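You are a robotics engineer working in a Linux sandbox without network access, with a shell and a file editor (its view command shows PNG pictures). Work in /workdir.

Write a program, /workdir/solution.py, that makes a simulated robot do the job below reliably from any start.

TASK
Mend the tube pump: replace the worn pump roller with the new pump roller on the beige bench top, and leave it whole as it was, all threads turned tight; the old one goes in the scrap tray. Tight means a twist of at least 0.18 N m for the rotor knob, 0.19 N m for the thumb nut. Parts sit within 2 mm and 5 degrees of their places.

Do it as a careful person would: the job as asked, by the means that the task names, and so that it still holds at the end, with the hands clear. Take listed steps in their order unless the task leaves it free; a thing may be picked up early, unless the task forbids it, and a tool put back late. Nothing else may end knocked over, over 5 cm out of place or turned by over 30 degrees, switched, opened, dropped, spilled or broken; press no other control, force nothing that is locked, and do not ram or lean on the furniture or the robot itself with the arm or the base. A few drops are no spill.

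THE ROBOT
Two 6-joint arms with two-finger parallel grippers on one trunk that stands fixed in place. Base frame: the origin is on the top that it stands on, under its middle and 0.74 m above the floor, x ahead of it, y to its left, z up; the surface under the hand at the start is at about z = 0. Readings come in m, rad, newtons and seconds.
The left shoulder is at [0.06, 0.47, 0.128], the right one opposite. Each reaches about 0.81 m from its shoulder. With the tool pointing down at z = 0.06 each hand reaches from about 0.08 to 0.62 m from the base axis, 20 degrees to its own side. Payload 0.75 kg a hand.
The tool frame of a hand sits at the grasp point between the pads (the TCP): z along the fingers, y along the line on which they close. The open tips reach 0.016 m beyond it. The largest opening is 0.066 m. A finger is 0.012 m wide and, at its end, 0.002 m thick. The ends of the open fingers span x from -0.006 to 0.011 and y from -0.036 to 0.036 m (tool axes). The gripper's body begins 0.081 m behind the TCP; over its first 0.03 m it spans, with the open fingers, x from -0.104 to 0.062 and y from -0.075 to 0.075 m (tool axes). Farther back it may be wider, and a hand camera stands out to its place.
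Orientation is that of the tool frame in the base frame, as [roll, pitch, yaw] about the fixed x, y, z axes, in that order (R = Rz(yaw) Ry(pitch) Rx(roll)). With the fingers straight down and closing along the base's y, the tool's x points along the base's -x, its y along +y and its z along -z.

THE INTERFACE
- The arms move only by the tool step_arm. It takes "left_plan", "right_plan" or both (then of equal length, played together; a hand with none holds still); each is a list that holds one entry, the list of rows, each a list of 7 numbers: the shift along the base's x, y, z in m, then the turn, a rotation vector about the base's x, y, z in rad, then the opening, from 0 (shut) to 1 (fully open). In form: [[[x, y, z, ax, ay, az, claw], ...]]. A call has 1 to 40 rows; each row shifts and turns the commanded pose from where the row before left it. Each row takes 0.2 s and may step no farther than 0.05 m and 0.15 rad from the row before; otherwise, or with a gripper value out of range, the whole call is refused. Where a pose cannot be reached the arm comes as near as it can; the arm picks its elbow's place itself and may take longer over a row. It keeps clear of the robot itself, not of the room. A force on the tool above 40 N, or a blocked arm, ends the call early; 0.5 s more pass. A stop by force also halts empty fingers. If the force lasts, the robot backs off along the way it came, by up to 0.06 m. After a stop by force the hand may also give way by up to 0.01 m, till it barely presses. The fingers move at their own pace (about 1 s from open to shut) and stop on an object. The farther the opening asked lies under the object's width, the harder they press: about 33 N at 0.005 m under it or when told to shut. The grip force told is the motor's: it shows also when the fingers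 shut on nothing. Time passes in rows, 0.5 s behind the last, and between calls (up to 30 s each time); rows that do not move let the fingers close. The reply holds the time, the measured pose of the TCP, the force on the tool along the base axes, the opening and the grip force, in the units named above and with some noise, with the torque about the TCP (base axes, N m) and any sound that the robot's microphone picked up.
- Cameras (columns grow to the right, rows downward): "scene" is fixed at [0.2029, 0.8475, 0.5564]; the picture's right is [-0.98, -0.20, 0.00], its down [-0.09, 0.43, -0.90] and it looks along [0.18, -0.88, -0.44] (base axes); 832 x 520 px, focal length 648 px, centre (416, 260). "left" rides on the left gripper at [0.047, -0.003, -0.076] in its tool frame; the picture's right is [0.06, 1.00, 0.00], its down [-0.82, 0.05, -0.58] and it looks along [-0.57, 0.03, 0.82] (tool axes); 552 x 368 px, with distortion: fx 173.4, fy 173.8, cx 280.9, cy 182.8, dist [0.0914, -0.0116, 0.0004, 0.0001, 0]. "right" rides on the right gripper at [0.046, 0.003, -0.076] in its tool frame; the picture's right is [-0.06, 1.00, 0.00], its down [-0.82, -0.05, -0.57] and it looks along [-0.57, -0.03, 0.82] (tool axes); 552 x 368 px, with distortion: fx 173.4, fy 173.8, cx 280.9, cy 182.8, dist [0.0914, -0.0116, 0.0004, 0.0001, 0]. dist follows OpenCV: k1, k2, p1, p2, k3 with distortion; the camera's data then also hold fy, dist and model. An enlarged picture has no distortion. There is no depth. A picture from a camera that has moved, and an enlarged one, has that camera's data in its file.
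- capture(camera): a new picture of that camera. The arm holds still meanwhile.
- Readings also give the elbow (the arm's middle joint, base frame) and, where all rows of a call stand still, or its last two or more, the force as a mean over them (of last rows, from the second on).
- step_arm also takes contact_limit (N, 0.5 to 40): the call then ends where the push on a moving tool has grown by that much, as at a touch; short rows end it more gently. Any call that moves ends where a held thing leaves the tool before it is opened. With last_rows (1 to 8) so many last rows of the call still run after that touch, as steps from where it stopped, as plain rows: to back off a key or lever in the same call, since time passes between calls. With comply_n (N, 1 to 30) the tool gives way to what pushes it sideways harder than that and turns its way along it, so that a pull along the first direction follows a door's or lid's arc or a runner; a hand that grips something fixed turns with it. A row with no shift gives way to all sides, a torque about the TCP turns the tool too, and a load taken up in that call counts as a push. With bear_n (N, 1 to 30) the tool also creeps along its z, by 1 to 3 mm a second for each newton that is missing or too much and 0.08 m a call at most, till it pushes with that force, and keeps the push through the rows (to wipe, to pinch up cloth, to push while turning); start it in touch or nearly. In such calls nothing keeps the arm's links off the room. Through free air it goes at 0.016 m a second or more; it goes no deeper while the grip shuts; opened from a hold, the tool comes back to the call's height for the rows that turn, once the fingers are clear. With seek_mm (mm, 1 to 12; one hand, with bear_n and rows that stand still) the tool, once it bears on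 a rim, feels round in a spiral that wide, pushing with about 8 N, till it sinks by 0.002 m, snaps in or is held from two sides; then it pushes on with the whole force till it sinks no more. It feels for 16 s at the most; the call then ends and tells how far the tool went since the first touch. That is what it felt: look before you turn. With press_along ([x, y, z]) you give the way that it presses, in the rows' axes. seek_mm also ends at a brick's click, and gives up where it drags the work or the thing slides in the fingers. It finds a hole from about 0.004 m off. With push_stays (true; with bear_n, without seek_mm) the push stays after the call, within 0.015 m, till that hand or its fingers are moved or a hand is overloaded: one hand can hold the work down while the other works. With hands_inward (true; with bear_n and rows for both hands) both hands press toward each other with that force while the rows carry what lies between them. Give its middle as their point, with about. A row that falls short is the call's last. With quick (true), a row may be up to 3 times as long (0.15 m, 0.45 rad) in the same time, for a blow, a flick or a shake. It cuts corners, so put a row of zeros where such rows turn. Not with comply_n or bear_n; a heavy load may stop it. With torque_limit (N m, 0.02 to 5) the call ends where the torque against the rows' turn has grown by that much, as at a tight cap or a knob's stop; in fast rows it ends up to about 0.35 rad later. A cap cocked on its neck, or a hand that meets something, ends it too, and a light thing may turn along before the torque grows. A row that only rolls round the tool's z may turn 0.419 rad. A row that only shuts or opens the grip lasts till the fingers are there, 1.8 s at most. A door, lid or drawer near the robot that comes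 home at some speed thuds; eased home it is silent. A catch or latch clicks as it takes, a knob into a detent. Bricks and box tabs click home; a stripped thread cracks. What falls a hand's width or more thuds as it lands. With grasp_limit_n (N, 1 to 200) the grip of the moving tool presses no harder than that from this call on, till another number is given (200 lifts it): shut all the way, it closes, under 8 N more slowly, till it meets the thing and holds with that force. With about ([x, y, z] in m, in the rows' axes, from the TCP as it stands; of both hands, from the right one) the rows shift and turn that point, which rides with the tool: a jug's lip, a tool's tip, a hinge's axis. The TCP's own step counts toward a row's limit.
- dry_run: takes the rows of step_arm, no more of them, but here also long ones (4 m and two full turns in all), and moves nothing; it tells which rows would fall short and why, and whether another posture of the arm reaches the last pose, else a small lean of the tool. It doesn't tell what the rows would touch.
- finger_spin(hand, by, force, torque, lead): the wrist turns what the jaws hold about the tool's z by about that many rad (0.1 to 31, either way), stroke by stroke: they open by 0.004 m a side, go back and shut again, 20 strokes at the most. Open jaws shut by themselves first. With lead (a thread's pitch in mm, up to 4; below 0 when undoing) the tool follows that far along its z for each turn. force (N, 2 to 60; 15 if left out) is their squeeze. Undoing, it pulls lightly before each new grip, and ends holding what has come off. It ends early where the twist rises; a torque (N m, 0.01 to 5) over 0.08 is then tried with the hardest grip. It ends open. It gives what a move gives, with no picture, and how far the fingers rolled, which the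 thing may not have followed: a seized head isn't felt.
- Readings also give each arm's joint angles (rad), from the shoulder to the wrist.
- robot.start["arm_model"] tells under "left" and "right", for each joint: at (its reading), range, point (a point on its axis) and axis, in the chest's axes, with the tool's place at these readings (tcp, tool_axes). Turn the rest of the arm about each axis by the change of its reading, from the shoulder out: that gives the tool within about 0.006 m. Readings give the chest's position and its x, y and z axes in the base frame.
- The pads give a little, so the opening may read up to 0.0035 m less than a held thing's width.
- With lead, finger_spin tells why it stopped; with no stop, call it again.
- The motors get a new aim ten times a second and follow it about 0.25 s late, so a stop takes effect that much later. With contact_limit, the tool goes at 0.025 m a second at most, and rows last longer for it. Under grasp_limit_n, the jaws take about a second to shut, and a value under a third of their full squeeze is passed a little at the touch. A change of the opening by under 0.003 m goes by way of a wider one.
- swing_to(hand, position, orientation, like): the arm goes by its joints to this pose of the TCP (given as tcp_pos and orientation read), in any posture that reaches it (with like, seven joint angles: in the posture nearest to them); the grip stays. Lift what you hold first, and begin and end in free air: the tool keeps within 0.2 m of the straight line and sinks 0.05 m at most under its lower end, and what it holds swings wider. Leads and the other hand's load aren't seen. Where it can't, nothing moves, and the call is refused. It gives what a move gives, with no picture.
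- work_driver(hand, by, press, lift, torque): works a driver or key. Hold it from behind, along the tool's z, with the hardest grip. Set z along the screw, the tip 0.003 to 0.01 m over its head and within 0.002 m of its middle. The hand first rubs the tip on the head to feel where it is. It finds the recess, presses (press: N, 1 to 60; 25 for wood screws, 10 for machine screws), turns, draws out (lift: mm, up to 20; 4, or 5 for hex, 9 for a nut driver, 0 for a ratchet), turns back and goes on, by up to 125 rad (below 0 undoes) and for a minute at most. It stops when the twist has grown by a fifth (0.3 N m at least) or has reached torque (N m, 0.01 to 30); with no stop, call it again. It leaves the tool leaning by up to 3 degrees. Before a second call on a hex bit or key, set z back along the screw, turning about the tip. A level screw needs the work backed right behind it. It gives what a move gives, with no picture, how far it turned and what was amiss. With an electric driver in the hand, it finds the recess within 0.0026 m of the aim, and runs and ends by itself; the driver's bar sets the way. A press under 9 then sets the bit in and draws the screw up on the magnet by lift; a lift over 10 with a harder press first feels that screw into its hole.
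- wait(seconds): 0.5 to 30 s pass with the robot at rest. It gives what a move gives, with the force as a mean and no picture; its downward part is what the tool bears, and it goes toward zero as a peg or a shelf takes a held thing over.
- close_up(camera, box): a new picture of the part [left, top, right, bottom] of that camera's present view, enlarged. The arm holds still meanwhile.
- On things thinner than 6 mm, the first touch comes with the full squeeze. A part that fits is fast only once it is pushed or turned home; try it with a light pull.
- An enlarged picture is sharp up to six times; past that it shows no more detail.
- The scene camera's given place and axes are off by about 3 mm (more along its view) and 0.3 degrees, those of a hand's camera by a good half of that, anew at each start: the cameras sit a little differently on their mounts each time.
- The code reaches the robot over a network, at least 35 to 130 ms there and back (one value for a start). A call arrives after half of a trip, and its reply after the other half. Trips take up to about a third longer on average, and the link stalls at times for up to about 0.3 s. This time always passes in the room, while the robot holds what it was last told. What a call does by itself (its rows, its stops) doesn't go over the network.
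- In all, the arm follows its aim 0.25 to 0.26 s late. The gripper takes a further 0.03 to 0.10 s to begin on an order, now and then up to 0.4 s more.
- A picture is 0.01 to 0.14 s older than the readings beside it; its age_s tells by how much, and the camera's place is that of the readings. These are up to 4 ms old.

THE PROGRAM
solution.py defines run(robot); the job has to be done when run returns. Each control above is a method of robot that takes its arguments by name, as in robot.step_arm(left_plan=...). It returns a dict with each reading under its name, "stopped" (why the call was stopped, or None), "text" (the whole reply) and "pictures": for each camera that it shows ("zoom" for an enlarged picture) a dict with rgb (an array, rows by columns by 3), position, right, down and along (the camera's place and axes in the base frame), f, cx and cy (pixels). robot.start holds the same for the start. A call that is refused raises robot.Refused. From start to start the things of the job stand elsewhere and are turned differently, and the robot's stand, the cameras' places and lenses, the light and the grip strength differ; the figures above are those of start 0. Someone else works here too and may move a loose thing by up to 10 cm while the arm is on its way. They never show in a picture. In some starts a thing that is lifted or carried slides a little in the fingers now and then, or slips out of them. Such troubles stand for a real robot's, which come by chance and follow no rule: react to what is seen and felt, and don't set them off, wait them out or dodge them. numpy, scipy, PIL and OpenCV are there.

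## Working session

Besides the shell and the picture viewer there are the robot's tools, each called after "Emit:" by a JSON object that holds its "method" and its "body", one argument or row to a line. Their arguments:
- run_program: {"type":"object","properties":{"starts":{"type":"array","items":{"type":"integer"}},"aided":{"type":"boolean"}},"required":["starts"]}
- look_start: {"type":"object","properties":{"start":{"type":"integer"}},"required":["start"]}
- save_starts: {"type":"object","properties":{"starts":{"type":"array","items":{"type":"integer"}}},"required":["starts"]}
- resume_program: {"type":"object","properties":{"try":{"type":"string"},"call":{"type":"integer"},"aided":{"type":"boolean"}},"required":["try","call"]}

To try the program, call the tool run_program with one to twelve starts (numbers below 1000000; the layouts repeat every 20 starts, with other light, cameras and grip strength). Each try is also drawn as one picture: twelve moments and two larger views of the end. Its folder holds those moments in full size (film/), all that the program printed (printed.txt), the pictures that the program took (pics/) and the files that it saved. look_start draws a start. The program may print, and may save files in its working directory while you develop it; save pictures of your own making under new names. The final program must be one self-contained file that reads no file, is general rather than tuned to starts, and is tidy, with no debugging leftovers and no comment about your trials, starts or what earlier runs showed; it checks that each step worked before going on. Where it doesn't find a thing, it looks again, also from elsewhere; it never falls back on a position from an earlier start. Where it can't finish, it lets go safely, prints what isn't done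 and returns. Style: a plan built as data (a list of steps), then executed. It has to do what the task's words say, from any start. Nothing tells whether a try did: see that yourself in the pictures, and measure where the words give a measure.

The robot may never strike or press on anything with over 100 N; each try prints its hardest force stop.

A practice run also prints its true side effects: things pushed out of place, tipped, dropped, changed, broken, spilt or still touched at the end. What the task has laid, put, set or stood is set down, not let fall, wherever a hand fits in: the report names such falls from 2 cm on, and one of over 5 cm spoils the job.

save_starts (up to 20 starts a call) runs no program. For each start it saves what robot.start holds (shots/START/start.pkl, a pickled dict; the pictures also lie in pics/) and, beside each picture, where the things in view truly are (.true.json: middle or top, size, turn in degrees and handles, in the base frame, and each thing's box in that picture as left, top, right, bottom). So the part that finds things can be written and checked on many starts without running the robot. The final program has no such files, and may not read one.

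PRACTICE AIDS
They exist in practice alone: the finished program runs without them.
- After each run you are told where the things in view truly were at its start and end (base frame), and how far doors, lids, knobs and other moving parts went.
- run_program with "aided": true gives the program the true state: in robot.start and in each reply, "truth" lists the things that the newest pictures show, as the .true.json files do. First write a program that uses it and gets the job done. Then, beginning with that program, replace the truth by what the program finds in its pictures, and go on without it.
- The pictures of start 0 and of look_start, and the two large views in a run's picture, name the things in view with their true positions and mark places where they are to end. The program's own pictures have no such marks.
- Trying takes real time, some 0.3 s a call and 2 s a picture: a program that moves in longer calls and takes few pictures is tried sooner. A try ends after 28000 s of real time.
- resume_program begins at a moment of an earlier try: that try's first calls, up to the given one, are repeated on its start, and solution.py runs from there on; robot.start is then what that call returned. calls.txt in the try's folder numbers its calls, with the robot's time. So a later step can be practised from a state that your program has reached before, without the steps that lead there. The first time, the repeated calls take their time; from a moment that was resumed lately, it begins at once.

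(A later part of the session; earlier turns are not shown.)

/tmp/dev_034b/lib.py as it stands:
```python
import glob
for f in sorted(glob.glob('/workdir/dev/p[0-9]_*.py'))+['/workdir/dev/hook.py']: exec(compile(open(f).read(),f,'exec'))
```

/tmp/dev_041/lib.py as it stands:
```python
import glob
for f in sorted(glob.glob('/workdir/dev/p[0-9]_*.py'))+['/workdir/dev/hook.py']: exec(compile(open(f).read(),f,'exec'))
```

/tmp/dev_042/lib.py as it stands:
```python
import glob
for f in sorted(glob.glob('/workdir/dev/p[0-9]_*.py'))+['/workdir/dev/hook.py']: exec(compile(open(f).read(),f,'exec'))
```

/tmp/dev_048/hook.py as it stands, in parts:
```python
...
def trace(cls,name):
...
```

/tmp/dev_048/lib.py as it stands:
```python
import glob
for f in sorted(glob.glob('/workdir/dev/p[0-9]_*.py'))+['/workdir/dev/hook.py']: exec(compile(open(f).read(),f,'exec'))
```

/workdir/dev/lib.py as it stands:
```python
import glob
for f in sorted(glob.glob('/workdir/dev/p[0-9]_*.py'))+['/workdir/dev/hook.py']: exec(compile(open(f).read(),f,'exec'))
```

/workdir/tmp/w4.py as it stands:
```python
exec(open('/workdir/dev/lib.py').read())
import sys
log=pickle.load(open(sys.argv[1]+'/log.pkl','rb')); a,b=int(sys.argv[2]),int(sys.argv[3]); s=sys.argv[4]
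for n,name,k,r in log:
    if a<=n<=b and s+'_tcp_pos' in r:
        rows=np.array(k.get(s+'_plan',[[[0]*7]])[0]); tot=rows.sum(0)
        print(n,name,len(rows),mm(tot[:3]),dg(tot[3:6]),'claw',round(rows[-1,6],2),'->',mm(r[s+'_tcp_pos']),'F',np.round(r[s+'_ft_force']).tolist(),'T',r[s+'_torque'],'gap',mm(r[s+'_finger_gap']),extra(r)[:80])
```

```bash
cd /workdir; python3 tmp/w4.py runs/049_start409 286 304 right | cut -c1-170; grep -h "^Trouble" runs/0{26,33,34,41,42,49}_start*/trace.txt | cut -c1-70 | sed 's/row [0-9]*//; s/left\|right//g' | sort | uniq -c | sort -rn
```

```text
286 step_arm 14 [0.0, 0.0, 0.0] [13.4, 53.5, -321.9] claw 0.73 -> [315.0, 56.6, 139.5] F [1.0, 2.0, -0.0] T [-0.05, 0.01, 0.0] gap 48.6 
287 step_arm 1 [0.0, 0.0, 0.0] [0.0, 0.0, 0.0] claw 0.0 -> [315.0, 57.1, 133.3] F [1.0, 1.0, -3.0] T [0.1, -0.05, -0.02] gap 26.6 
288 step_arm 14 [0.0, 0.0, 0.9] [-13.4, -53.5, 321.9] claw 0.0 -> [315.6, 57.3, 136.6] F [3.0, 5.0, 1.0] T [0.09, 0.15, -0.05] gap 26.6 
289 step_arm 1 [0.0, 0.0, 2.0] [0.0, 0.0, 0.0] claw 0.0 -> [315.5, 57.0, 136.6] F [-0.0, 1.0, -9.0] T [0.18, -0.02, -0.05] gap 26.4 
290 step_arm 1 [0.0, 0.0, -2.0] [0.0, 0.0, 0.0] claw 0.0 -> [315.5, 57.0, 136.6] F [-1.0, -1.0, -11.0] T [0.14, -0.03, -0.01] gap 26.4 
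291 step_arm 1 [0.0, 0.0, 0.0] [0.0, 0.0, 0.0] claw 0.73 -> [315.1, 56.6, 139.0] F [1.0, 2.0, 1.0] T [-0.05, 0.06, -0.03] gap 48.5 
293 step_arm 14 [0.0, 0.0, 0.0] [13.4, 53.5, -321.7] claw 0.73 -> [316.1, 57.2, 145.4] F [1.0, 2.0, 1.0] T [-0.03, 0.01, 0.0] gap 48.5 
294 step_arm 1 [-0.5, -0.6, -3.3] [-0.2, 0.2, -0.1] claw 0.73 -> [316.0, 56.9, 132.1] F [2.0, 6.0, 2.0] T [-0.06, 0.03, 0.0] gap 48.5 
295 step_arm 1 [-0.4, -0.1, 5.9] [-0.0, 0.1, -0.0] claw 0.73 -> [315.2, 55.3, 138.1] F [-1.0, -2.0, -1.0] T [0.04, -0.06, -0.04] gap 48.5 
296 step_arm 1 [0.4, 1.4, -0.0] [0.4, -0.1, -0.0] claw 0.73 -> [315.7, 56.6, 149.9] F [-3.0, -6.0, -1.0] T [0.01, -0.01, -0.01] gap 48.5 
297 step_arm 1 [0.0, 0.0, -6.5] [0.0, 0.0, 0.1] claw 0.73 -> [316.1, 57.5, 135.6] F [3.0, 5.0, 1.0] T [-0.06, 0.0, 0.03] gap 48.5 
298 step_arm 1 [-0.5, -0.8, 3.5] [-0.2, 0.1, 0.0] claw 0.73 -> [315.3, 57.2, 134.9] F [1.0, 4.0, 0.0] T [0.04, -0.02, -0.03] gap 48.5 
299 step_arm 1 [0.3, -0.5, 4.0] [-0.1, -0.1, 0.1] claw 0.73 -> [314.3, 55.7, 139.1] F [0.0, -1.0, -1.0] T [0.04, -0.05, -0.01] gap 48.5 
300 step_arm 1 [1.2, 1.0, -0.0] [0.3, -0.4, -0.0] claw 0.73 -> [315.1, 56.8, 151.9] F [-3.0, -5.0, -1.0] T [0.02, -0.04, -0.01] gap 48.5 
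301 step_arm 1 [0.4, -0.2, -7.8] [-0.1, -0.1, -0.0] claw 0.73 -> [315.6, 58.1, 128.4] F [3.0, 7.0, 1.0] T [-0.06, 0.05, 0.0] gap 48.5 
302 step_arm 1 [-0.0, -1.3, 8.5] [-0.4, 0.0, -0.0] claw 0.73 -> [314.8, 55.9, 152.7] F [-3.0, -4.0, -1.0] T [0.01, 0.04, -0.02] gap 48.5 
303 step_arm 12 [-0.7, -0.9, 171.2] [22.3, -11.0, -0.2] claw 0.73 -> [317.8, 61.4, 305.5] F [2.0, 4.0, 2.0] T [-0.05, 0.07, -0.01] gap 48.5 
304 step_arm 1 [0, 0, 0] [0.0, 0.0, 0.0] claw 0 -> [317.9, 61.2, 308.0] F [3.0, 5.0, 2.0] T [-0.08, 0.01, -0.01] gap 48.5 
     12 Trouble: the pump was not found
      5 Trouble: stopped in  ( hand): the held thing  the tool; t
      5 Trouble: stopped in  ( hand): the held thing  the tool; 
      4 Trouble: the  nut is not where it was
      3 Trouble: the hand has strayed from the  nut
      3 Trouble: the  arm stopped: stopped in  ( hand): the held 
      2 Trouble: the new roller does not go on
      2 Trouble: the disc is not where it was
      2 Trouble: stopped in  ( hand): the held thing  the tool;
      1 Trouble: the pump is not where it was
      1 Trouble: the new roller is not where it was
      1 Trouble: the knob is not where it was
      1 Trouble: the hand has strayed from the knob
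      1 Trouble: the guard is not where it was
      1 Trouble: the guard is not between the fingers
      1 Trouble: the disc is not in its place
      1 Trouble: the disc is not between the fingers
      1 Trouble: the  nut is not between the fingers
      1 Trouble: the  hand is held up
      1 Trouble: the  arm stopped: stopped in  ( hand): the held
      1 Trouble: the  arm stopped: stopped in  ( hand): the he
      1 Trouble: the  arm stopped: stopped in  ( hand): the for
      1 Trouble: stopped in  ( hand): the force on the tool passed it
      1 Trouble: stopped in  ( hand): the arm was blocked (hand on so
```

```bash
cd /workdir; cat dev/p[0-9]_*.py > solution.py; python3 -m pyflakes solution.py 2>&1 | head; awk 'length>120{print FNR}' solution.py; grep -n "open(\|pickle\|truth\|print(" solution.py; wc -l solution.py; md5sum solution.py
```

```text
python3.13: No module named pyflakes
1928:        print(f"Trouble: {trouble}")
1940:            print("Not done:", "; ".join(" ".join(left).replace("_", " ") for left in plan[index:]))
1942:    print("The pump is mended.")
1946 solution.py
383c5aea0af9cade379721081d54316b  solution.py
```

Emit:
{"method": "run_program", "body": {
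  "starts": [600,601,602,603,604,605,606,607,608,609,610,611]
}}

```text
start 600: the program ran to its end; ended at 999 s after 786 calls; force stops 0; side effects: none; picture: runs/050_start600/film.png
truly, at the start (base frame, m): pump roller middle [0.416, -0.091, 0.011], turned 25.0 degrees; pump roller middle [0.329, 0.034, 0.087], turned -90.0 degrees; rotor disc middle [0.32, 0.05, 0.105], turned -90.0 degrees; pump guard middle [0.32, 0.05, 0.124], turned -90.0 degrees; rotor knob middle [0.32, 0.05, 0.122], turned -90.0 degrees; thumb nut middle [0.32, 0.1, 0.134], turned -90.0 degrees; thumb nut middle [0.32, 0.0, 0.134], turned -90.0 degrees; worn pump roller middle [0.302, 0.05, 0.087], turned -90.0 degrees; pump scrap top [0.279, -0.145, 0.004], turned -84.0 degrees; pump drive middle [0.32, 0.05, 0.06], turned -90.0 degrees; scrap tray middle [0.279, -0.145, 0.014], turned -84.0 degrees; leaflet middle [0.529, 0.193, 0.133], turned -99.0 degrees; pinion middle [0.28, -0.41, 0.011], turned -88.0 degrees
truly, at the end (base frame, m): pump roller middle [0.304, 0.053, 0.087], turned -1.0 degrees; pump roller middle [0.332, 0.038, 0.087], turned -87.0 degrees; rotor disc middle [0.322, 0.054, 0.105], turned -88.0 degrees; pump guard middle [0.323, 0.053, 0.124], turned -87.0 degrees; rotor knob middle [0.322, 0.053, 0.122], turned 6.0 degrees; thumb nut middle [0.32, 0.103, 0.134], turned 4.0 degrees; thumb nut middle [0.325, 0.004, 0.134], turned 106.0 degrees; worn pump roller middle [0.28, -0.144, 0.015], turned -100.0 degrees; pump scrap top [0.279, -0.145, 0.004], turned -84.0 degrees; pinion middle [0.28, -0.41, 0.011], turned -88.0 degrees; scrap tray middle [0.279, -0.145, 0.014], turned -84.0 degrees; clamp finger middle [0.4,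 -0.45, 0.018], turned -96.0 degrees; pump drive middle [0.322, 0.053, 0.06], turned -87.0 degrees
The pump is mended.

start 601: the program ran to its end; ended at 1080 s after 889 calls; force stops 0; side effects: none; picture: runs/050_start601/film.png
truly, at the start (base frame, m): pump roller middle [0.237, 0.035, 0.011], turned -130.0 degrees; pump roller middle [0.379, -0.016, 0.087], turned -90.0 degrees; pump roller middle [0.379, 0.016, 0.087], turned -90.0 degrees; rotor disc middle [0.37, 0.0, 0.105], turned -90.0 degrees; pump guard middle [0.37, 0.0, 0.124], turned -90.0 degrees; rotor knob middle [0.37, 0.0, 0.122], turned -90.0 degrees; thumb nut middle [0.37, 0.05, 0.134], turned -90.0 degrees; thumb nut middle [0.37, -0.05, 0.134], turned -90.0 degrees; worn pump roller middle [0.351, 0.0, 0.087], turned -90.0 degrees; pump scrap top [0.314, -0.197, 0.004], turned -128.0 degrees; scrap tray middle [0.314, -0.197, 0.014], turned -128.0 degrees; pump drive middle [0.37, 0.0, 0.06], turned -90.0 degrees; leaflet middle [0.568, 0.123, 0.133], turned -95.0 degrees; pinion middle [0.33, -0.46, 0.011], turned -88.0 degrees; clamp finger middle [0.45, -0.5, 0.018], turned -96.0 degrees
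truly, at the end (base frame, m): pump roller middle [0.353, 0.003, 0.087], turned 10.0 degrees; pump roller middle [0.381, -0.012, 0.087], turned -86.0 degrees; pump roller middle [0.379, 0.02, 0.087], turned -86.0 degrees; rotor disc middle [0.371, 0.004, 0.105], turned -87.0 degrees; pump guard middle [0.371, 0.004, 0.124], turned -87.0 degrees; rotor knob middle [0.371, 0.004, 0.122], turned 6.0 degrees; thumb nut middle [0.368, 0.054, 0.134], turned -12.0 degrees; thumb nut middle [0.374, -0.046, 0.134], turned 4.0 degrees; worn pump roller middle [0.315, -0.194, 0.015], turned -96.0 degrees; pump scrap top [0.314, -0.197, 0.004], turned -128.0 degrees; pinion middle [0.33, -0.46, 0.011], turned -88.0 degrees; scrap tray middle [0.314, -0.197, 0.014], turned -128.0 degrees
The pump is mended.

start 602: the program ran to its end; ended at 1039 s after 875 calls; force stops 0; side effects: none; picture: runs/050_start602/film.png
truly, at the start (base frame, m): pump roller middle [0.235, 0.22, 0.011], turned 25.0 degrees; pump roller middle [0.279, -0.016, 0.087], turned -90.0 degrees; rotor disc middle [0.27, 0.0, 0.105], turned -90.0 degrees; pump guard middle [0.27, 0.0, 0.124], turned -90.0 degrees; rotor knob middle [0.27, 0.0, 0.122], turned -90.0 degrees; thumb nut middle [0.27, 0.05, 0.134], turned -90.0 degrees; thumb nut middle [0.27, -0.05, 0.134], turned -90.0 degrees; worn pump roller middle [0.251, 0.0, 0.087], turned -90.0 degrees; pump scrap top [0.383, -0.194, 0.004], turned -59.0 degrees; pump drive middle [0.27, 0.0, 0.06], turned -90.0 degrees; leaflet middle [0.492, 0.118, 0.133], turned -86.0 degrees; scrap tray middle [0.383, -0.194, 0.014], turned -59.0 degrees
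truly, at the end (base frame, m): pump roller middle [0.252, 0.0, 0.087], turned 86.0 degrees; pump roller middle [0.279, -0.016, 0.087], turned -90.0 degrees; rotor disc middle [0.27, 0.0, 0.105], turned -90.0 degrees; pump guard middle [0.27, -0.001, 0.124], turned -90.0 degrees; rotor knob middle [0.27, 0.0, 0.122], turned 0.0 degrees; thumb nut middle [0.27, 0.05, 0.134], turned -6.0 degrees; thumb nut middle [0.27, -0.05, 0.134], turned -4.0 degrees; worn pump roller middle [0.385, -0.196, 0.015], turned -57.0 degrees; pump scrap top [0.383, -0.194, 0.004], turned -59.0 degrees; pinion middle [0.23, -0.46, 0.011], turned -88.0 degrees; scrap tray middle [0.383, -0.194, 0.014], turned -59.0 degrees
The pump is mended.

start 603: the program ran to its end; ended at 1003 s after 798 calls; force stops 0; side effects: none; picture: runs/050_start603/film.png
truly, at the start (base frame, m): pump roller middle [0.116, 0.02, 0.011], turned 171.0 degrees; pump roller middle [0.329, 0.034, 0.087], turned -90.0 degrees; pump roller middle [0.329, 0.066, 0.087], turned -90.0 degrees; rotor disc middle [0.32, 0.05, 0.105], turned -90.0 degrees; pump guard middle [0.32, 0.05, 0.124], turned -90.0 degrees; rotor knob middle [0.32, 0.05, 0.122], turned -90.0 degrees; thumb nut middle [0.32, 0.1, 0.134], turned -90.0 degrees; thumb nut middle [0.32, 0.0, 0.134], turned -90.0 degrees; worn pump roller middle [0.302, 0.05, 0.087], turned -90.0 degrees; pump scrap top [0.47, -0.157, 0.004], turned -75.0 degrees; pump drive middle [0.32, 0.05, 0.06], turned -90.0 degrees; leaflet middle [0.527, 0.187, 0.133], turned -83.0 degrees; scrap tray middle [0.47, -0.157, 0.014], turned -75.0 degrees; pinion middle [0.28, -0.41, 0.011], turned -88.0 degrees
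truly, at the end (base frame, m): pump roller middle [0.303, 0.05, 0.087], turned 126.0 degrees; pump roller middle [0.33, 0.034, 0.087], turned -91.0 degrees; pump roller middle [0.33, 0.065, 0.087], turned -91.0 degrees; rotor disc middle [0.321, 0.05, 0.105], turned -91.0 degrees; pump guard middle [0.321, 0.05, 0.124], turned -91.0 degrees; rotor knob middle [0.321, 0.05, 0.122], turned 0.0 degrees; thumb nut middle [0.322, 0.1, 0.134], turned -14.0 degrees; thumb nut middle [0.32, 0.0, 0.134], turned -17.0 degrees; worn pump roller middle [0.474, -0.153, 0.015], turned -75.0 degrees; pinion middle [0.28, -0.41, 0.011], turned -88.0 degrees; clamp finger middle [0.4, -0.45, 0.018], turned -96.0 degrees; pump drive middle [0.321, 0.05, 0.06], turned -91.0 degrees
The pump is mended.

start 604: the program ran to its end; ended at 1102 s after 874 calls; force stops 0; side effects: none; picture: runs/050_start604/film.png
truly, at the start (base frame, m): pump roller middle [0.123, 0.098, 0.011], turned 138.0 degrees; pump roller middle [0.329, -0.016, 0.087], turned -90.0 degrees; rotor disc middle [0.32, 0.0, 0.105], turned -90.0 degrees; pump guard middle [0.32, 0.0, 0.124], turned -90.0 degrees; rotor knob middle [0.32, 0.0, 0.122], turned -90.0 degrees; thumb nut middle [0.32, 0.05, 0.134], turned -90.0 degrees; thumb nut middle [0.32, -0.05, 0.134], turned -90.0 degrees; worn pump roller middle [0.301, 0.0, 0.087], turned -90.0 degrees; pump scrap top [0.243, -0.187, 0.004], turned -71.0 degrees; pump drive middle [0.32, 0.0, 0.06], turned -90.0 degrees; scrap tray middle [0.243, -0.187, 0.014], turned -71.0 degrees; leaflet middle [0.517, 0.004, 0.133], turned -90.0 degrees; pinion middle [0.28, -0.46, 0.011], turned -88.0 degrees
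truly, at the end (base frame, m): pump roller middle [0.302, 0.0, 0.087], turned -146.0 degrees; pump roller middle [0.329, -0.016, 0.087], turned -90.0 degrees; rotor disc middle [0.32, 0.0, 0.105], turned -90.0 degrees; pump guard middle [0.32, 0.0, 0.124], turned -90.0 degrees; rotor knob middle [0.32, 0.0, 0.122], turned -5.0 degrees; thumb nut middle [0.32, 0.05, 0.134], turned 64.0 degrees; thumb nut middle [0.32, -0.05, 0.134], turned 5.0 degrees; worn pump roller middle [0.245, -0.181, 0.015], turned -55.0 degrees; pump scrap top [0.243, -0.187, 0.004], turned -71.0 degrees; pinion middle [0.28, -0.46, 0.011], turned -88.0 degrees; scrap tray middle [0.243, -0.187, 0.014], turned -71.0 degrees; clamp finger middle [0.4, -0.5, 0.018], turned -96.0 degrees
Trouble: stopped in row 13 (left hand): the held thing left the tool; the commanded pose is now the measured one
The pump is mended.

start 605: the program ran to its end; ended at 1071 s after 854 calls; force stops 0; side effects: none; picture: runs/050_start605/film.png
truly, at the start (base frame, m): pump roller middle [0.285, 0.039, 0.011], turned 176.0 degrees; pump roller middle [0.209, 0.097, 0.087], turned -135.0 degrees; rotor disc middle [0.191, 0.092, 0.105], turned -135.0 degrees; pump guard middle [0.191, 0.092, 0.124], turned -135.0 degrees; rotor knob middle [0.191, 0.092, 0.122], turned -135.0 degrees; thumb nut middle [0.226, 0.127, 0.134], turned -135.0 degrees; thumb nut middle [0.156, 0.057, 0.134], turned -135.0 degrees; worn pump roller middle [0.178, 0.105, 0.087], turned -135.0 degrees; pump scrap top [0.026, -0.132, 0.004], turned -143.0 degrees; pump drive middle [0.191, 0.092, 0.06], turned -135.0 degrees; leaflet middle [0.43, -0.011, 0.133], turned -133.0 degrees; leaflet middle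 [0.577, -0.294, 0.133], turned 45.0 degrees; clamp finger middle [0.581, -0.595, 0.018], turned 45.0 degrees
truly, at the end (base frame, m): pump roller middle [0.178, 0.105, 0.087], turned -4.0 degrees; pump roller middle [0.185, 0.074, 0.087], turned -136.0 degrees; pump roller middle [0.208, 0.096, 0.087], turned -136.0 degrees; rotor disc middle [0.19, 0.092, 0.105], turned -136.0 degrees; pump guard middle [0.19, 0.091, 0.124], turned -136.0 degrees; rotor knob middle [0.19, 0.092, 0.122], turned -34.0 degrees; thumb nut middle [0.226, 0.126, 0.134], turned -66.0 degrees; thumb nut middle [0.154, 0.057, 0.134], turned -50.0 degrees; worn pump roller middle [0.026, -0.129, 0.015], turned -130.0 degrees; pump scrap top [0.026, -0.132, 0.004], turned -143.0 degrees; pump drive middle [0.19, 0.092, 0.06], turned -136.0 degrees; scrap tray middle [0.026, -0.132, 0.014], turned -143.0 degrees; clamp finger middle [-0.106, -0.318, 0.018], turned -141.0 degrees
Trouble: the disc is not where it was
The pump is mended.

start 606: the program ran to its end; ended at 1139 s after 895 calls; force stops 0; side effects: none; picture: runs/050_start606/film.png
truly, at the start (base frame, m): pump roller middle [0.336, 0.129, 0.011], turned -48.0 degrees; rotor disc middle [0.37, 0.0, 0.105], turned -90.0 degrees; pump guard middle [0.37, 0.0, 0.124], turned -90.0 degrees; rotor knob middle [0.37, 0.0, 0.122], turned -90.0 degrees; thumb nut middle [0.37, 0.05, 0.134], turned -90.0 degrees; thumb nut middle [0.37, -0.05, 0.134], turned -90.0 degrees; worn pump roller middle [0.351, 0.0, 0.087], turned -90.0 degrees; pump scrap top [0.328, -0.194, 0.004], turned -95.0 degrees; pump drive middle [0.37, 0.0, 0.06], turned -90.0 degrees; scrap tray middle [0.328, -0.194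, 0.014], turned -95.0 degrees; leaflet middle [0.6, 0.02, 0.133], turned -85.0 degrees
truly, at the end (base frame, m): pump roller middle [0.352, 0.0, 0.087], turned 55.0 degrees; pump roller middle [0.38, -0.016, 0.087], turned -90.0 degrees; rotor disc middle [0.371, 0.0, 0.105], turned -91.0 degrees; pump guard middle [0.371, 0.0, 0.124], turned -90.0 degrees; rotor knob middle [0.37, 0.0, 0.122], turned -7.0 degrees; thumb nut middle [0.371, 0.05, 0.134], turned 0.0 degrees; thumb nut middle [0.37, -0.05, 0.134], turned -7.0 degrees; worn pump roller middle [0.33, -0.199, 0.015], turned -79.0 degrees; pump scrap top [0.328, -0.194, 0.004], turned -95.0 degrees; pinion middle [0.33, -0.46, 0.011], turned -88.0 degrees; scrap tray middle [0.328, -0.194, 0.014], turned -95.0 degrees
Trouble: stopped in row 11 (left hand): the held thing left the tool; the commanded pose is now the measured one
The pump is mended.

start 607: the program ran to its end; ended at 1102 s after 839 calls; force stops 0; side effects: none; picture: runs/050_start607/film.png
truly, at the start (base frame, m): pump roller middle [0.328, -0.094, 0.011], turned 26.0 degrees; pump roller middle [0.329, 0.034, 0.087], turned -90.0 degrees; pump roller middle [0.329, 0.066, 0.087], turned -90.0 degrees; rotor disc middle [0.32, 0.05, 0.105], turned -90.0 degrees; pump guard middle [0.32, 0.05, 0.124], turned -90.0 degrees; rotor knob middle [0.32, 0.05, 0.122], turned -90.0 degrees; thumb nut middle [0.32, 0.1, 0.134], turned -90.0 degrees; thumb nut middle [0.32, 0.0, 0.134], turned -90.0 degrees; worn pump roller middle [0.302, 0.05, 0.087], turned -90.0 degrees; pump scrap top [0.364, -0.204, 0.004], turned -108.0 degrees; pump drive middle [0.32, 0.05, 0.06], turned -90.0 degrees; scrap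 tray middle [0.364, -0.204, 0.014], turned -108.0 degrees; leaflet middle [0.552, 0.183, 0.133], turned -86.0 degrees; pinion middle [0.28, -0.41, 0.011], turned -88.0 degrees
truly, at the end (base frame, m): pump roller middle [0.302, 0.051, 0.087], turned -45.0 degrees; pump roller middle [0.329, 0.067, 0.087], turned -89.0 degrees; rotor disc middle [0.32, 0.052, 0.105], turned -89.0 degrees; pump guard middle [0.32, 0.052, 0.124], turned -89.0 degrees; rotor knob middle [0.32, 0.051, 0.122], turned 15.0 degrees; thumb nut middle [0.32, 0.101, 0.134], turned -15.0 degrees; thumb nut middle [0.321, 0.001, 0.134], turned 1.0 degrees; worn pump roller middle [0.37, -0.202, 0.015], turned -136.0 degrees; pump scrap top [0.364, -0.204, 0.004], turned -108.0 degrees; pinion middle [0.28, -0.41, 0.011], turned -88.0 degrees; clamp finger middle [0.4, -0.45, 0.018], turned -96.0 degrees; scrap tray middle [0.364, -0.204, 0.014], turned -108.0 degrees; pump drive middle [0.32, 0.051, 0.06], turned -89.0 degrees
The pump is mended.

start 608: the program ran to its end; ended at 1038 s after 848 calls; force stops 0; side effects: none; picture: runs/050_start608/film.png
truly, at the start (base frame, m): pump roller middle [0.279, 0.242, 0.011], turned 77.0 degrees; pump roller middle [0.279, -0.016, 0.087], turned -90.0 degrees; rotor disc middle [0.27, 0.0, 0.105], turned -90.0 degrees; pump guard middle [0.27, 0.0, 0.124], turned -90.0 degrees; rotor knob middle [0.27, 0.0, 0.122], turned -90.0 degrees; thumb nut middle [0.27, 0.05, 0.134], turned -90.0 degrees; thumb nut middle [0.27, -0.05, 0.134], turned -90.0 degrees; worn pump roller middle [0.251, 0.0, 0.087], turned -90.0 degrees; pump scrap top [0.355, -0.248, 0.004], turned -87.0 degrees; pump drive middle [0.27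, 0.0, 0.06], turned -90.0 degrees; leaflet middle [0.477, 0.07, 0.133], turned -93.0 degrees; scrap tray middle [0.355, -0.248, 0.014], turned -87.0 degrees; pinion middle [0.23, -0.46, 0.011], turned -88.0 degrees; clamp finger middle [0.35, -0.5, 0.018], turned -96.0 degrees
truly, at the end (base frame, m): pump roller middle [0.253, -0.001, 0.087], turned 121.0 degrees; pump roller middle [0.28, -0.017, 0.087], turned -90.0 degrees; rotor disc middle [0.271, -0.001, 0.105], turned -91.0 degrees; pump guard middle [0.271, -0.001, 0.124], turned -91.0 degrees; rotor knob middle [0.271, -0.001, 0.122], turned -2.0 degrees; thumb nut middle [0.272, 0.049, 0.134], turned 51.0 degrees; thumb nut middle [0.271, -0.051, 0.134], turned -3.0 degrees; worn pump roller middle [0.356, -0.247, 0.015], turned -74.0 degrees; pump scrap top [0.355, -0.248, 0.004], turned -87.0 degrees; pinion middle [0.23, -0.46, 0.011], turned -88.0 degrees; scrap tray middle [0.355, -0.248, 0.014], turned -87.0 degrees
The pump is mended.

start 609: the program ran to its end; ended at 1080 s after 810 calls; force stops 0; side effects: none; picture: runs/050_start609/film.png
truly, at the start (base frame, m): pump roller middle [0.213, 0.203, 0.011], turned -107.0 degrees; pump roller middle [0.329, 0.034, 0.087], turned -90.0 degrees; rotor disc middle [0.32, 0.05, 0.105], turned -90.0 degrees; pump guard middle [0.32, 0.05, 0.124], turned -90.0 degrees; rotor knob middle [0.32, 0.05, 0.122], turned -90.0 degrees; thumb nut middle [0.32, 0.1, 0.134], turned -90.0 degrees; thumb nut middle [0.32, 0.0, 0.134], turned -90.0 degrees; worn pump roller middle [0.302, 0.05, 0.087], turned -90.0 degrees; pump scrap top [0.462, -0.148, 0.004], turned -100.0 degrees; pump drive middle [0.32, 0.05,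 0.06], turned -90.0 degrees; leaflet middle [0.549, 0.153, 0.133], turned -93.0 degrees; scrap tray middle [0.462, -0.148, 0.014], turned -100.0 degrees; pinion middle [0.28, -0.41, 0.011], turned -88.0 degrees
truly, at the end (base frame, m): pump roller middle [0.305, 0.051, 0.087], turned -48.0 degrees; pump roller middle [0.333, 0.036, 0.087], turned -89.0 degrees; rotor disc middle [0.324, 0.051, 0.105], turned -89.0 degrees; pump guard middle [0.324, 0.051, 0.124], turned -90.0 degrees; rotor knob middle [0.324, 0.051, 0.122], turned 1.0 degrees; thumb nut middle [0.323, 0.101, 0.134], turned -9.0 degrees; thumb nut middle [0.324, 0.001, 0.134], turned -12.0 degrees; worn pump roller middle [0.466, -0.149, 0.015], turned -95.0 degrees; pump scrap top [0.462, -0.147, 0.004], turned -100.0 degrees; pinion middle [0.28, -0.41, 0.011], turned -88.0 degrees; clamp finger middle [0.4, -0.45, 0.018], turned -96.0 degrees; pump drive middle [0.324, 0.051, 0.06], turned -89.0 degrees
The pump is mended.

start 610: the program ran to its end; ended at 1043 s after 819 calls; force stops 0; side effects: none; picture: runs/050_start610/film.png
truly, at the start (base frame, m): pump roller middle [0.23, 0.203, 0.011], turned -136.0 degrees; pump roller middle [0.379, -0.016, 0.087], turned -90.0 degrees; pump roller middle [0.379, 0.016, 0.087], turned -90.0 degrees; rotor disc middle [0.37, 0.0, 0.105], turned -90.0 degrees; pump guard middle [0.37, 0.0, 0.124], turned -90.0 degrees; rotor knob middle [0.37, 0.0, 0.122], turned -90.0 degrees; thumb nut middle [0.37, 0.05, 0.134], turned -90.0 degrees; thumb nut middle [0.37, -0.05, 0.134], turned -90.0 degrees; worn pump roller middle [0.351, 0.0, 0.087], turned -90.0 degrees; pump scrap top [0.336, -0.172, 0.004], turned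 -53.0 degrees; pump drive middle [0.37, 0.0, 0.06], turned -90.0 degrees; scrap tray middle [0.336, -0.172, 0.014], turned -53.0 degrees; leaflet middle [0.556, 0.106, 0.133], turned -91.0 degrees
truly, at the end (base frame, m): pump roller middle [0.352, 0.0, 0.087], turned -76.0 degrees; pump roller middle [0.379, -0.016, 0.087], turned -90.0 degrees; pump roller middle [0.379, 0.015, 0.087], turned -90.0 degrees; rotor disc middle [0.37, 0.0, 0.105], turned -91.0 degrees; pump guard middle [0.37, 0.0, 0.124], turned -91.0 degrees; rotor knob middle [0.37, 0.0, 0.122], turned 75.0 degrees; thumb nut middle [0.371, 0.05, 0.134], turned -14.0 degrees; thumb nut middle [0.37, -0.05, 0.134], turned 5.0 degrees; worn pump roller middle [0.336, -0.174, 0.015], turned -37.0 degrees; pump scrap top [0.336, -0.172, 0.004], turned -53.0 degrees; scrap tray middle [0.336, -0.172, 0.014], turned -53.0 degrees
The pump is mended.

start 611: the program ran to its end; ended at 991 s after 782 calls; force stops 0; side effects: none; picture: runs/050_start611/film.png
truly, at the start (base frame, m): pump roller middle [0.286, 0.18, 0.011], turned -93.0 degrees; pump roller middle [0.279, 0.066, 0.087], turned -90.0 degrees; rotor disc middle [0.27, 0.05, 0.105], turned -90.0 degrees; pump guard middle [0.27, 0.05, 0.124], turned -90.0 degrees; rotor knob middle [0.27, 0.05, 0.122], turned -90.0 degrees; thumb nut middle [0.27, 0.1, 0.134], turned -90.0 degrees; thumb nut middle [0.27, 0.0, 0.134], turned -90.0 degrees; worn pump roller middle [0.252, 0.05, 0.087], turned -90.0 degrees; pump scrap top [0.251, -0.214, 0.004], turned -117.0 degrees; leaflet middle [0.49, 0.164, 0.133], turned -90.0 degrees; pump drive middle [0.27, 0.05, 0.06], turned -90.0 degrees; scrap tray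 middle [0.251, -0.214, 0.014], turned -117.0 degrees
truly, at the end (base frame, m): pump roller middle [0.252, 0.05, 0.087], turned -49.0 degrees; pump roller middle [0.279, 0.034, 0.087], turned -90.0 degrees; pump roller middle [0.279, 0.066, 0.087], turned -90.0 degrees; rotor disc middle [0.27, 0.05, 0.105], turned -90.0 degrees; pump guard middle [0.27, 0.051, 0.124], turned -90.0 degrees; rotor knob middle [0.27, 0.05, 0.122], turned -5.0 degrees; thumb nut middle [0.27, 0.1, 0.134], turned 10.0 degrees; thumb nut middle [0.27, 0.0, 0.134], turned -17.0 degrees; worn pump roller middle [0.251, -0.212, 0.015], turned -90.0 degrees; pump scrap top [0.251, -0.214, 0.004], turned -117.0 degrees; pinion middle [0.23, -0.41, 0.011], turned -88.0 degrees; scrap tray middle [0.251, -0.214, 0.014], turned -117.0 degrees; clamp finger middle [0.35, -0.45, 0.018], turned -96.0 degrees; pump drive middle [0.27, 0.05, 0.06], turned -90.0 degrees
The pump is mended.
```

```bash
cd /workdir; cat > tmp/t1.py <<'EOF'
import glob,re,numpy as np
out=[]
for f in sorted(glob.glob('/workdir/runs/04[129]_start*/trace.txt')):
    for blk in open(f).read().split('===== ')[1:]:
        if not blk.startswith('tighten'): continue
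        T=[(float(m[2]),m[3]=='True',float(m[4]),m[1]) for m in re.finditer(r'turn (\w+) (\S+) (True|False) turns \S+ twist (\S+)',blk)]
        free=[t for a,ok,t,s in T if a>1 and ok]; nip=[t for a,ok,t,s in T if a<.2]
        if len(nip)>=3 and free: out.append((f.split('/')[3],blk.split('\n')[0],T[0][3],np.median(free),np.mean(nip[-3:]),nip[-1],len(nip)))
net=np.array([o[4]-o[3] for o in out]); print(len(out),'friction',np.percentile([o[3] for o in out],[0,5,50,95,100]),'net mean3',np.percentile(net,[0,5,50,95,100]),'last',np.percentile([o[5] for o in out],[0,50,100]),'steps',np.percentile([o[6] for o in out],[0,50,100]))
for i in np.argsort(net)[:6]: print(out[i])
EOF
python3 tmp/t1.py; grep -A40 "===== tighten knob" runs/049_start571/trace.txt | grep "turn " | cut -c1-120
```

```text
98 friction [0.   0.01 0.03 0.04 0.05] net mean3 [0.29       0.29666667 0.32       0.3505     0.37333333] last [0.34 0.38 0.43] steps [ 7. 10. 14.]
('041_start443', 'tighten knob', 'left', np.float64(0.04), np.float64(0.33), 0.38, 11)
('049_start579', 'tighten knob', 'left', np.float64(0.04), np.float64(0.3333333333333333), 0.35, 9)
('041_start455', 'tighten right nut', 'left', np.float64(0.04), np.float64(0.3366666666666666), 0.36, 10)
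('041_start431', 'tighten right nut', 'right', np.float64(0.04), np.float64(0.33666666666666667), 0.38, 10)
('049_start571', 'tighten right nut', 'right', np.float64(0.04), np.float64(0.33666666666666667), 0.36, 11)
('042_start568', 'tighten knob', 'left', np.float64(0.04), np.float64(0.33666666666666667), 0.35, 11)
    turn left 5.69 True turns 5.19 twist 0.04 at [0.8, -0.3, 17.8] F[2.0, -2.0, 0.0] gap 26.7
    turn left 5.70 True turns 4.29 twist 0.05 at [0.4, -1.0, 15.7] F[-1.0, -1.0, 0.0] gap 26.9
    turn left 5.70 True turns 3.38 twist 0.04 at [0.4, -1.2, 15.4] F[1.0, -1.0, 2.0] gap 27.0
    turn left 5.70 True turns 2.48 twist 0.01 at [0.3, -1.3, 14.3] F[-1.0, -1.0, 2.0] gap 27.0
    turn left 5.70 True turns 1.57 twist 0.03 at [-0.1, -1.7, 13.4] F[-2.0, 2.0, 1.0] gap 26.8
    turn left 5.69 False turns 0.97 twist -0.07 at [0.1, -1.1, 12.4] F[-1.0, 0.0, 0.0] gap 26.2
    turn left 0.05 True turns 0.97 twist 0.10 at [1.0, -1.0, 9.7] F[0.0, -0.0, 1.0] gap 26.0
    turn left 0.05 True turns 0.96 twist 0.16 at [1.0, -1.0, 9.6] F[-0.0, -2.0, 0.0] gap 26.0
    turn left 0.05 True turns 0.95 twist 0.17 at [1.0, -1.0, 9.6] F[1.0, -1.0, 3.0] gap 25.9
    turn left 0.05 True turns 0.94 twist 0.19 at [1.0, -1.0, 9.6] F[-0.0, -0.0, 4.0] gap 25.9
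    turn left 0.05 True turns 0.93 twist 0.27 at [1.1, -1.1, 9.7] F[1.0, -2.0, 7.0] gap 25.9
    turn left 0.05 True turns 0.93 twist 0.27 at [1.0, -1.1, 9.7] F[-0.0, -2.0, 1.0] gap 25.9
    turn left 0.05 True turns 0.92 twist 0.31 at [1.0, -1.2, 9.7] F[-0.0, -2.0, 2.0] gap 25.9
    turn left 0.05 True turns 0.91 twist 0.35 at [1.0, -1.2, 9.7] F[-2.0, -1.0, 5.0] gap 25.9
    turn left 0.05 True turns 0.91 twist 0.36 at [1.0, -1.2, 9.7] F[-1.0, -1.0, 2.0] gap 25.9
```

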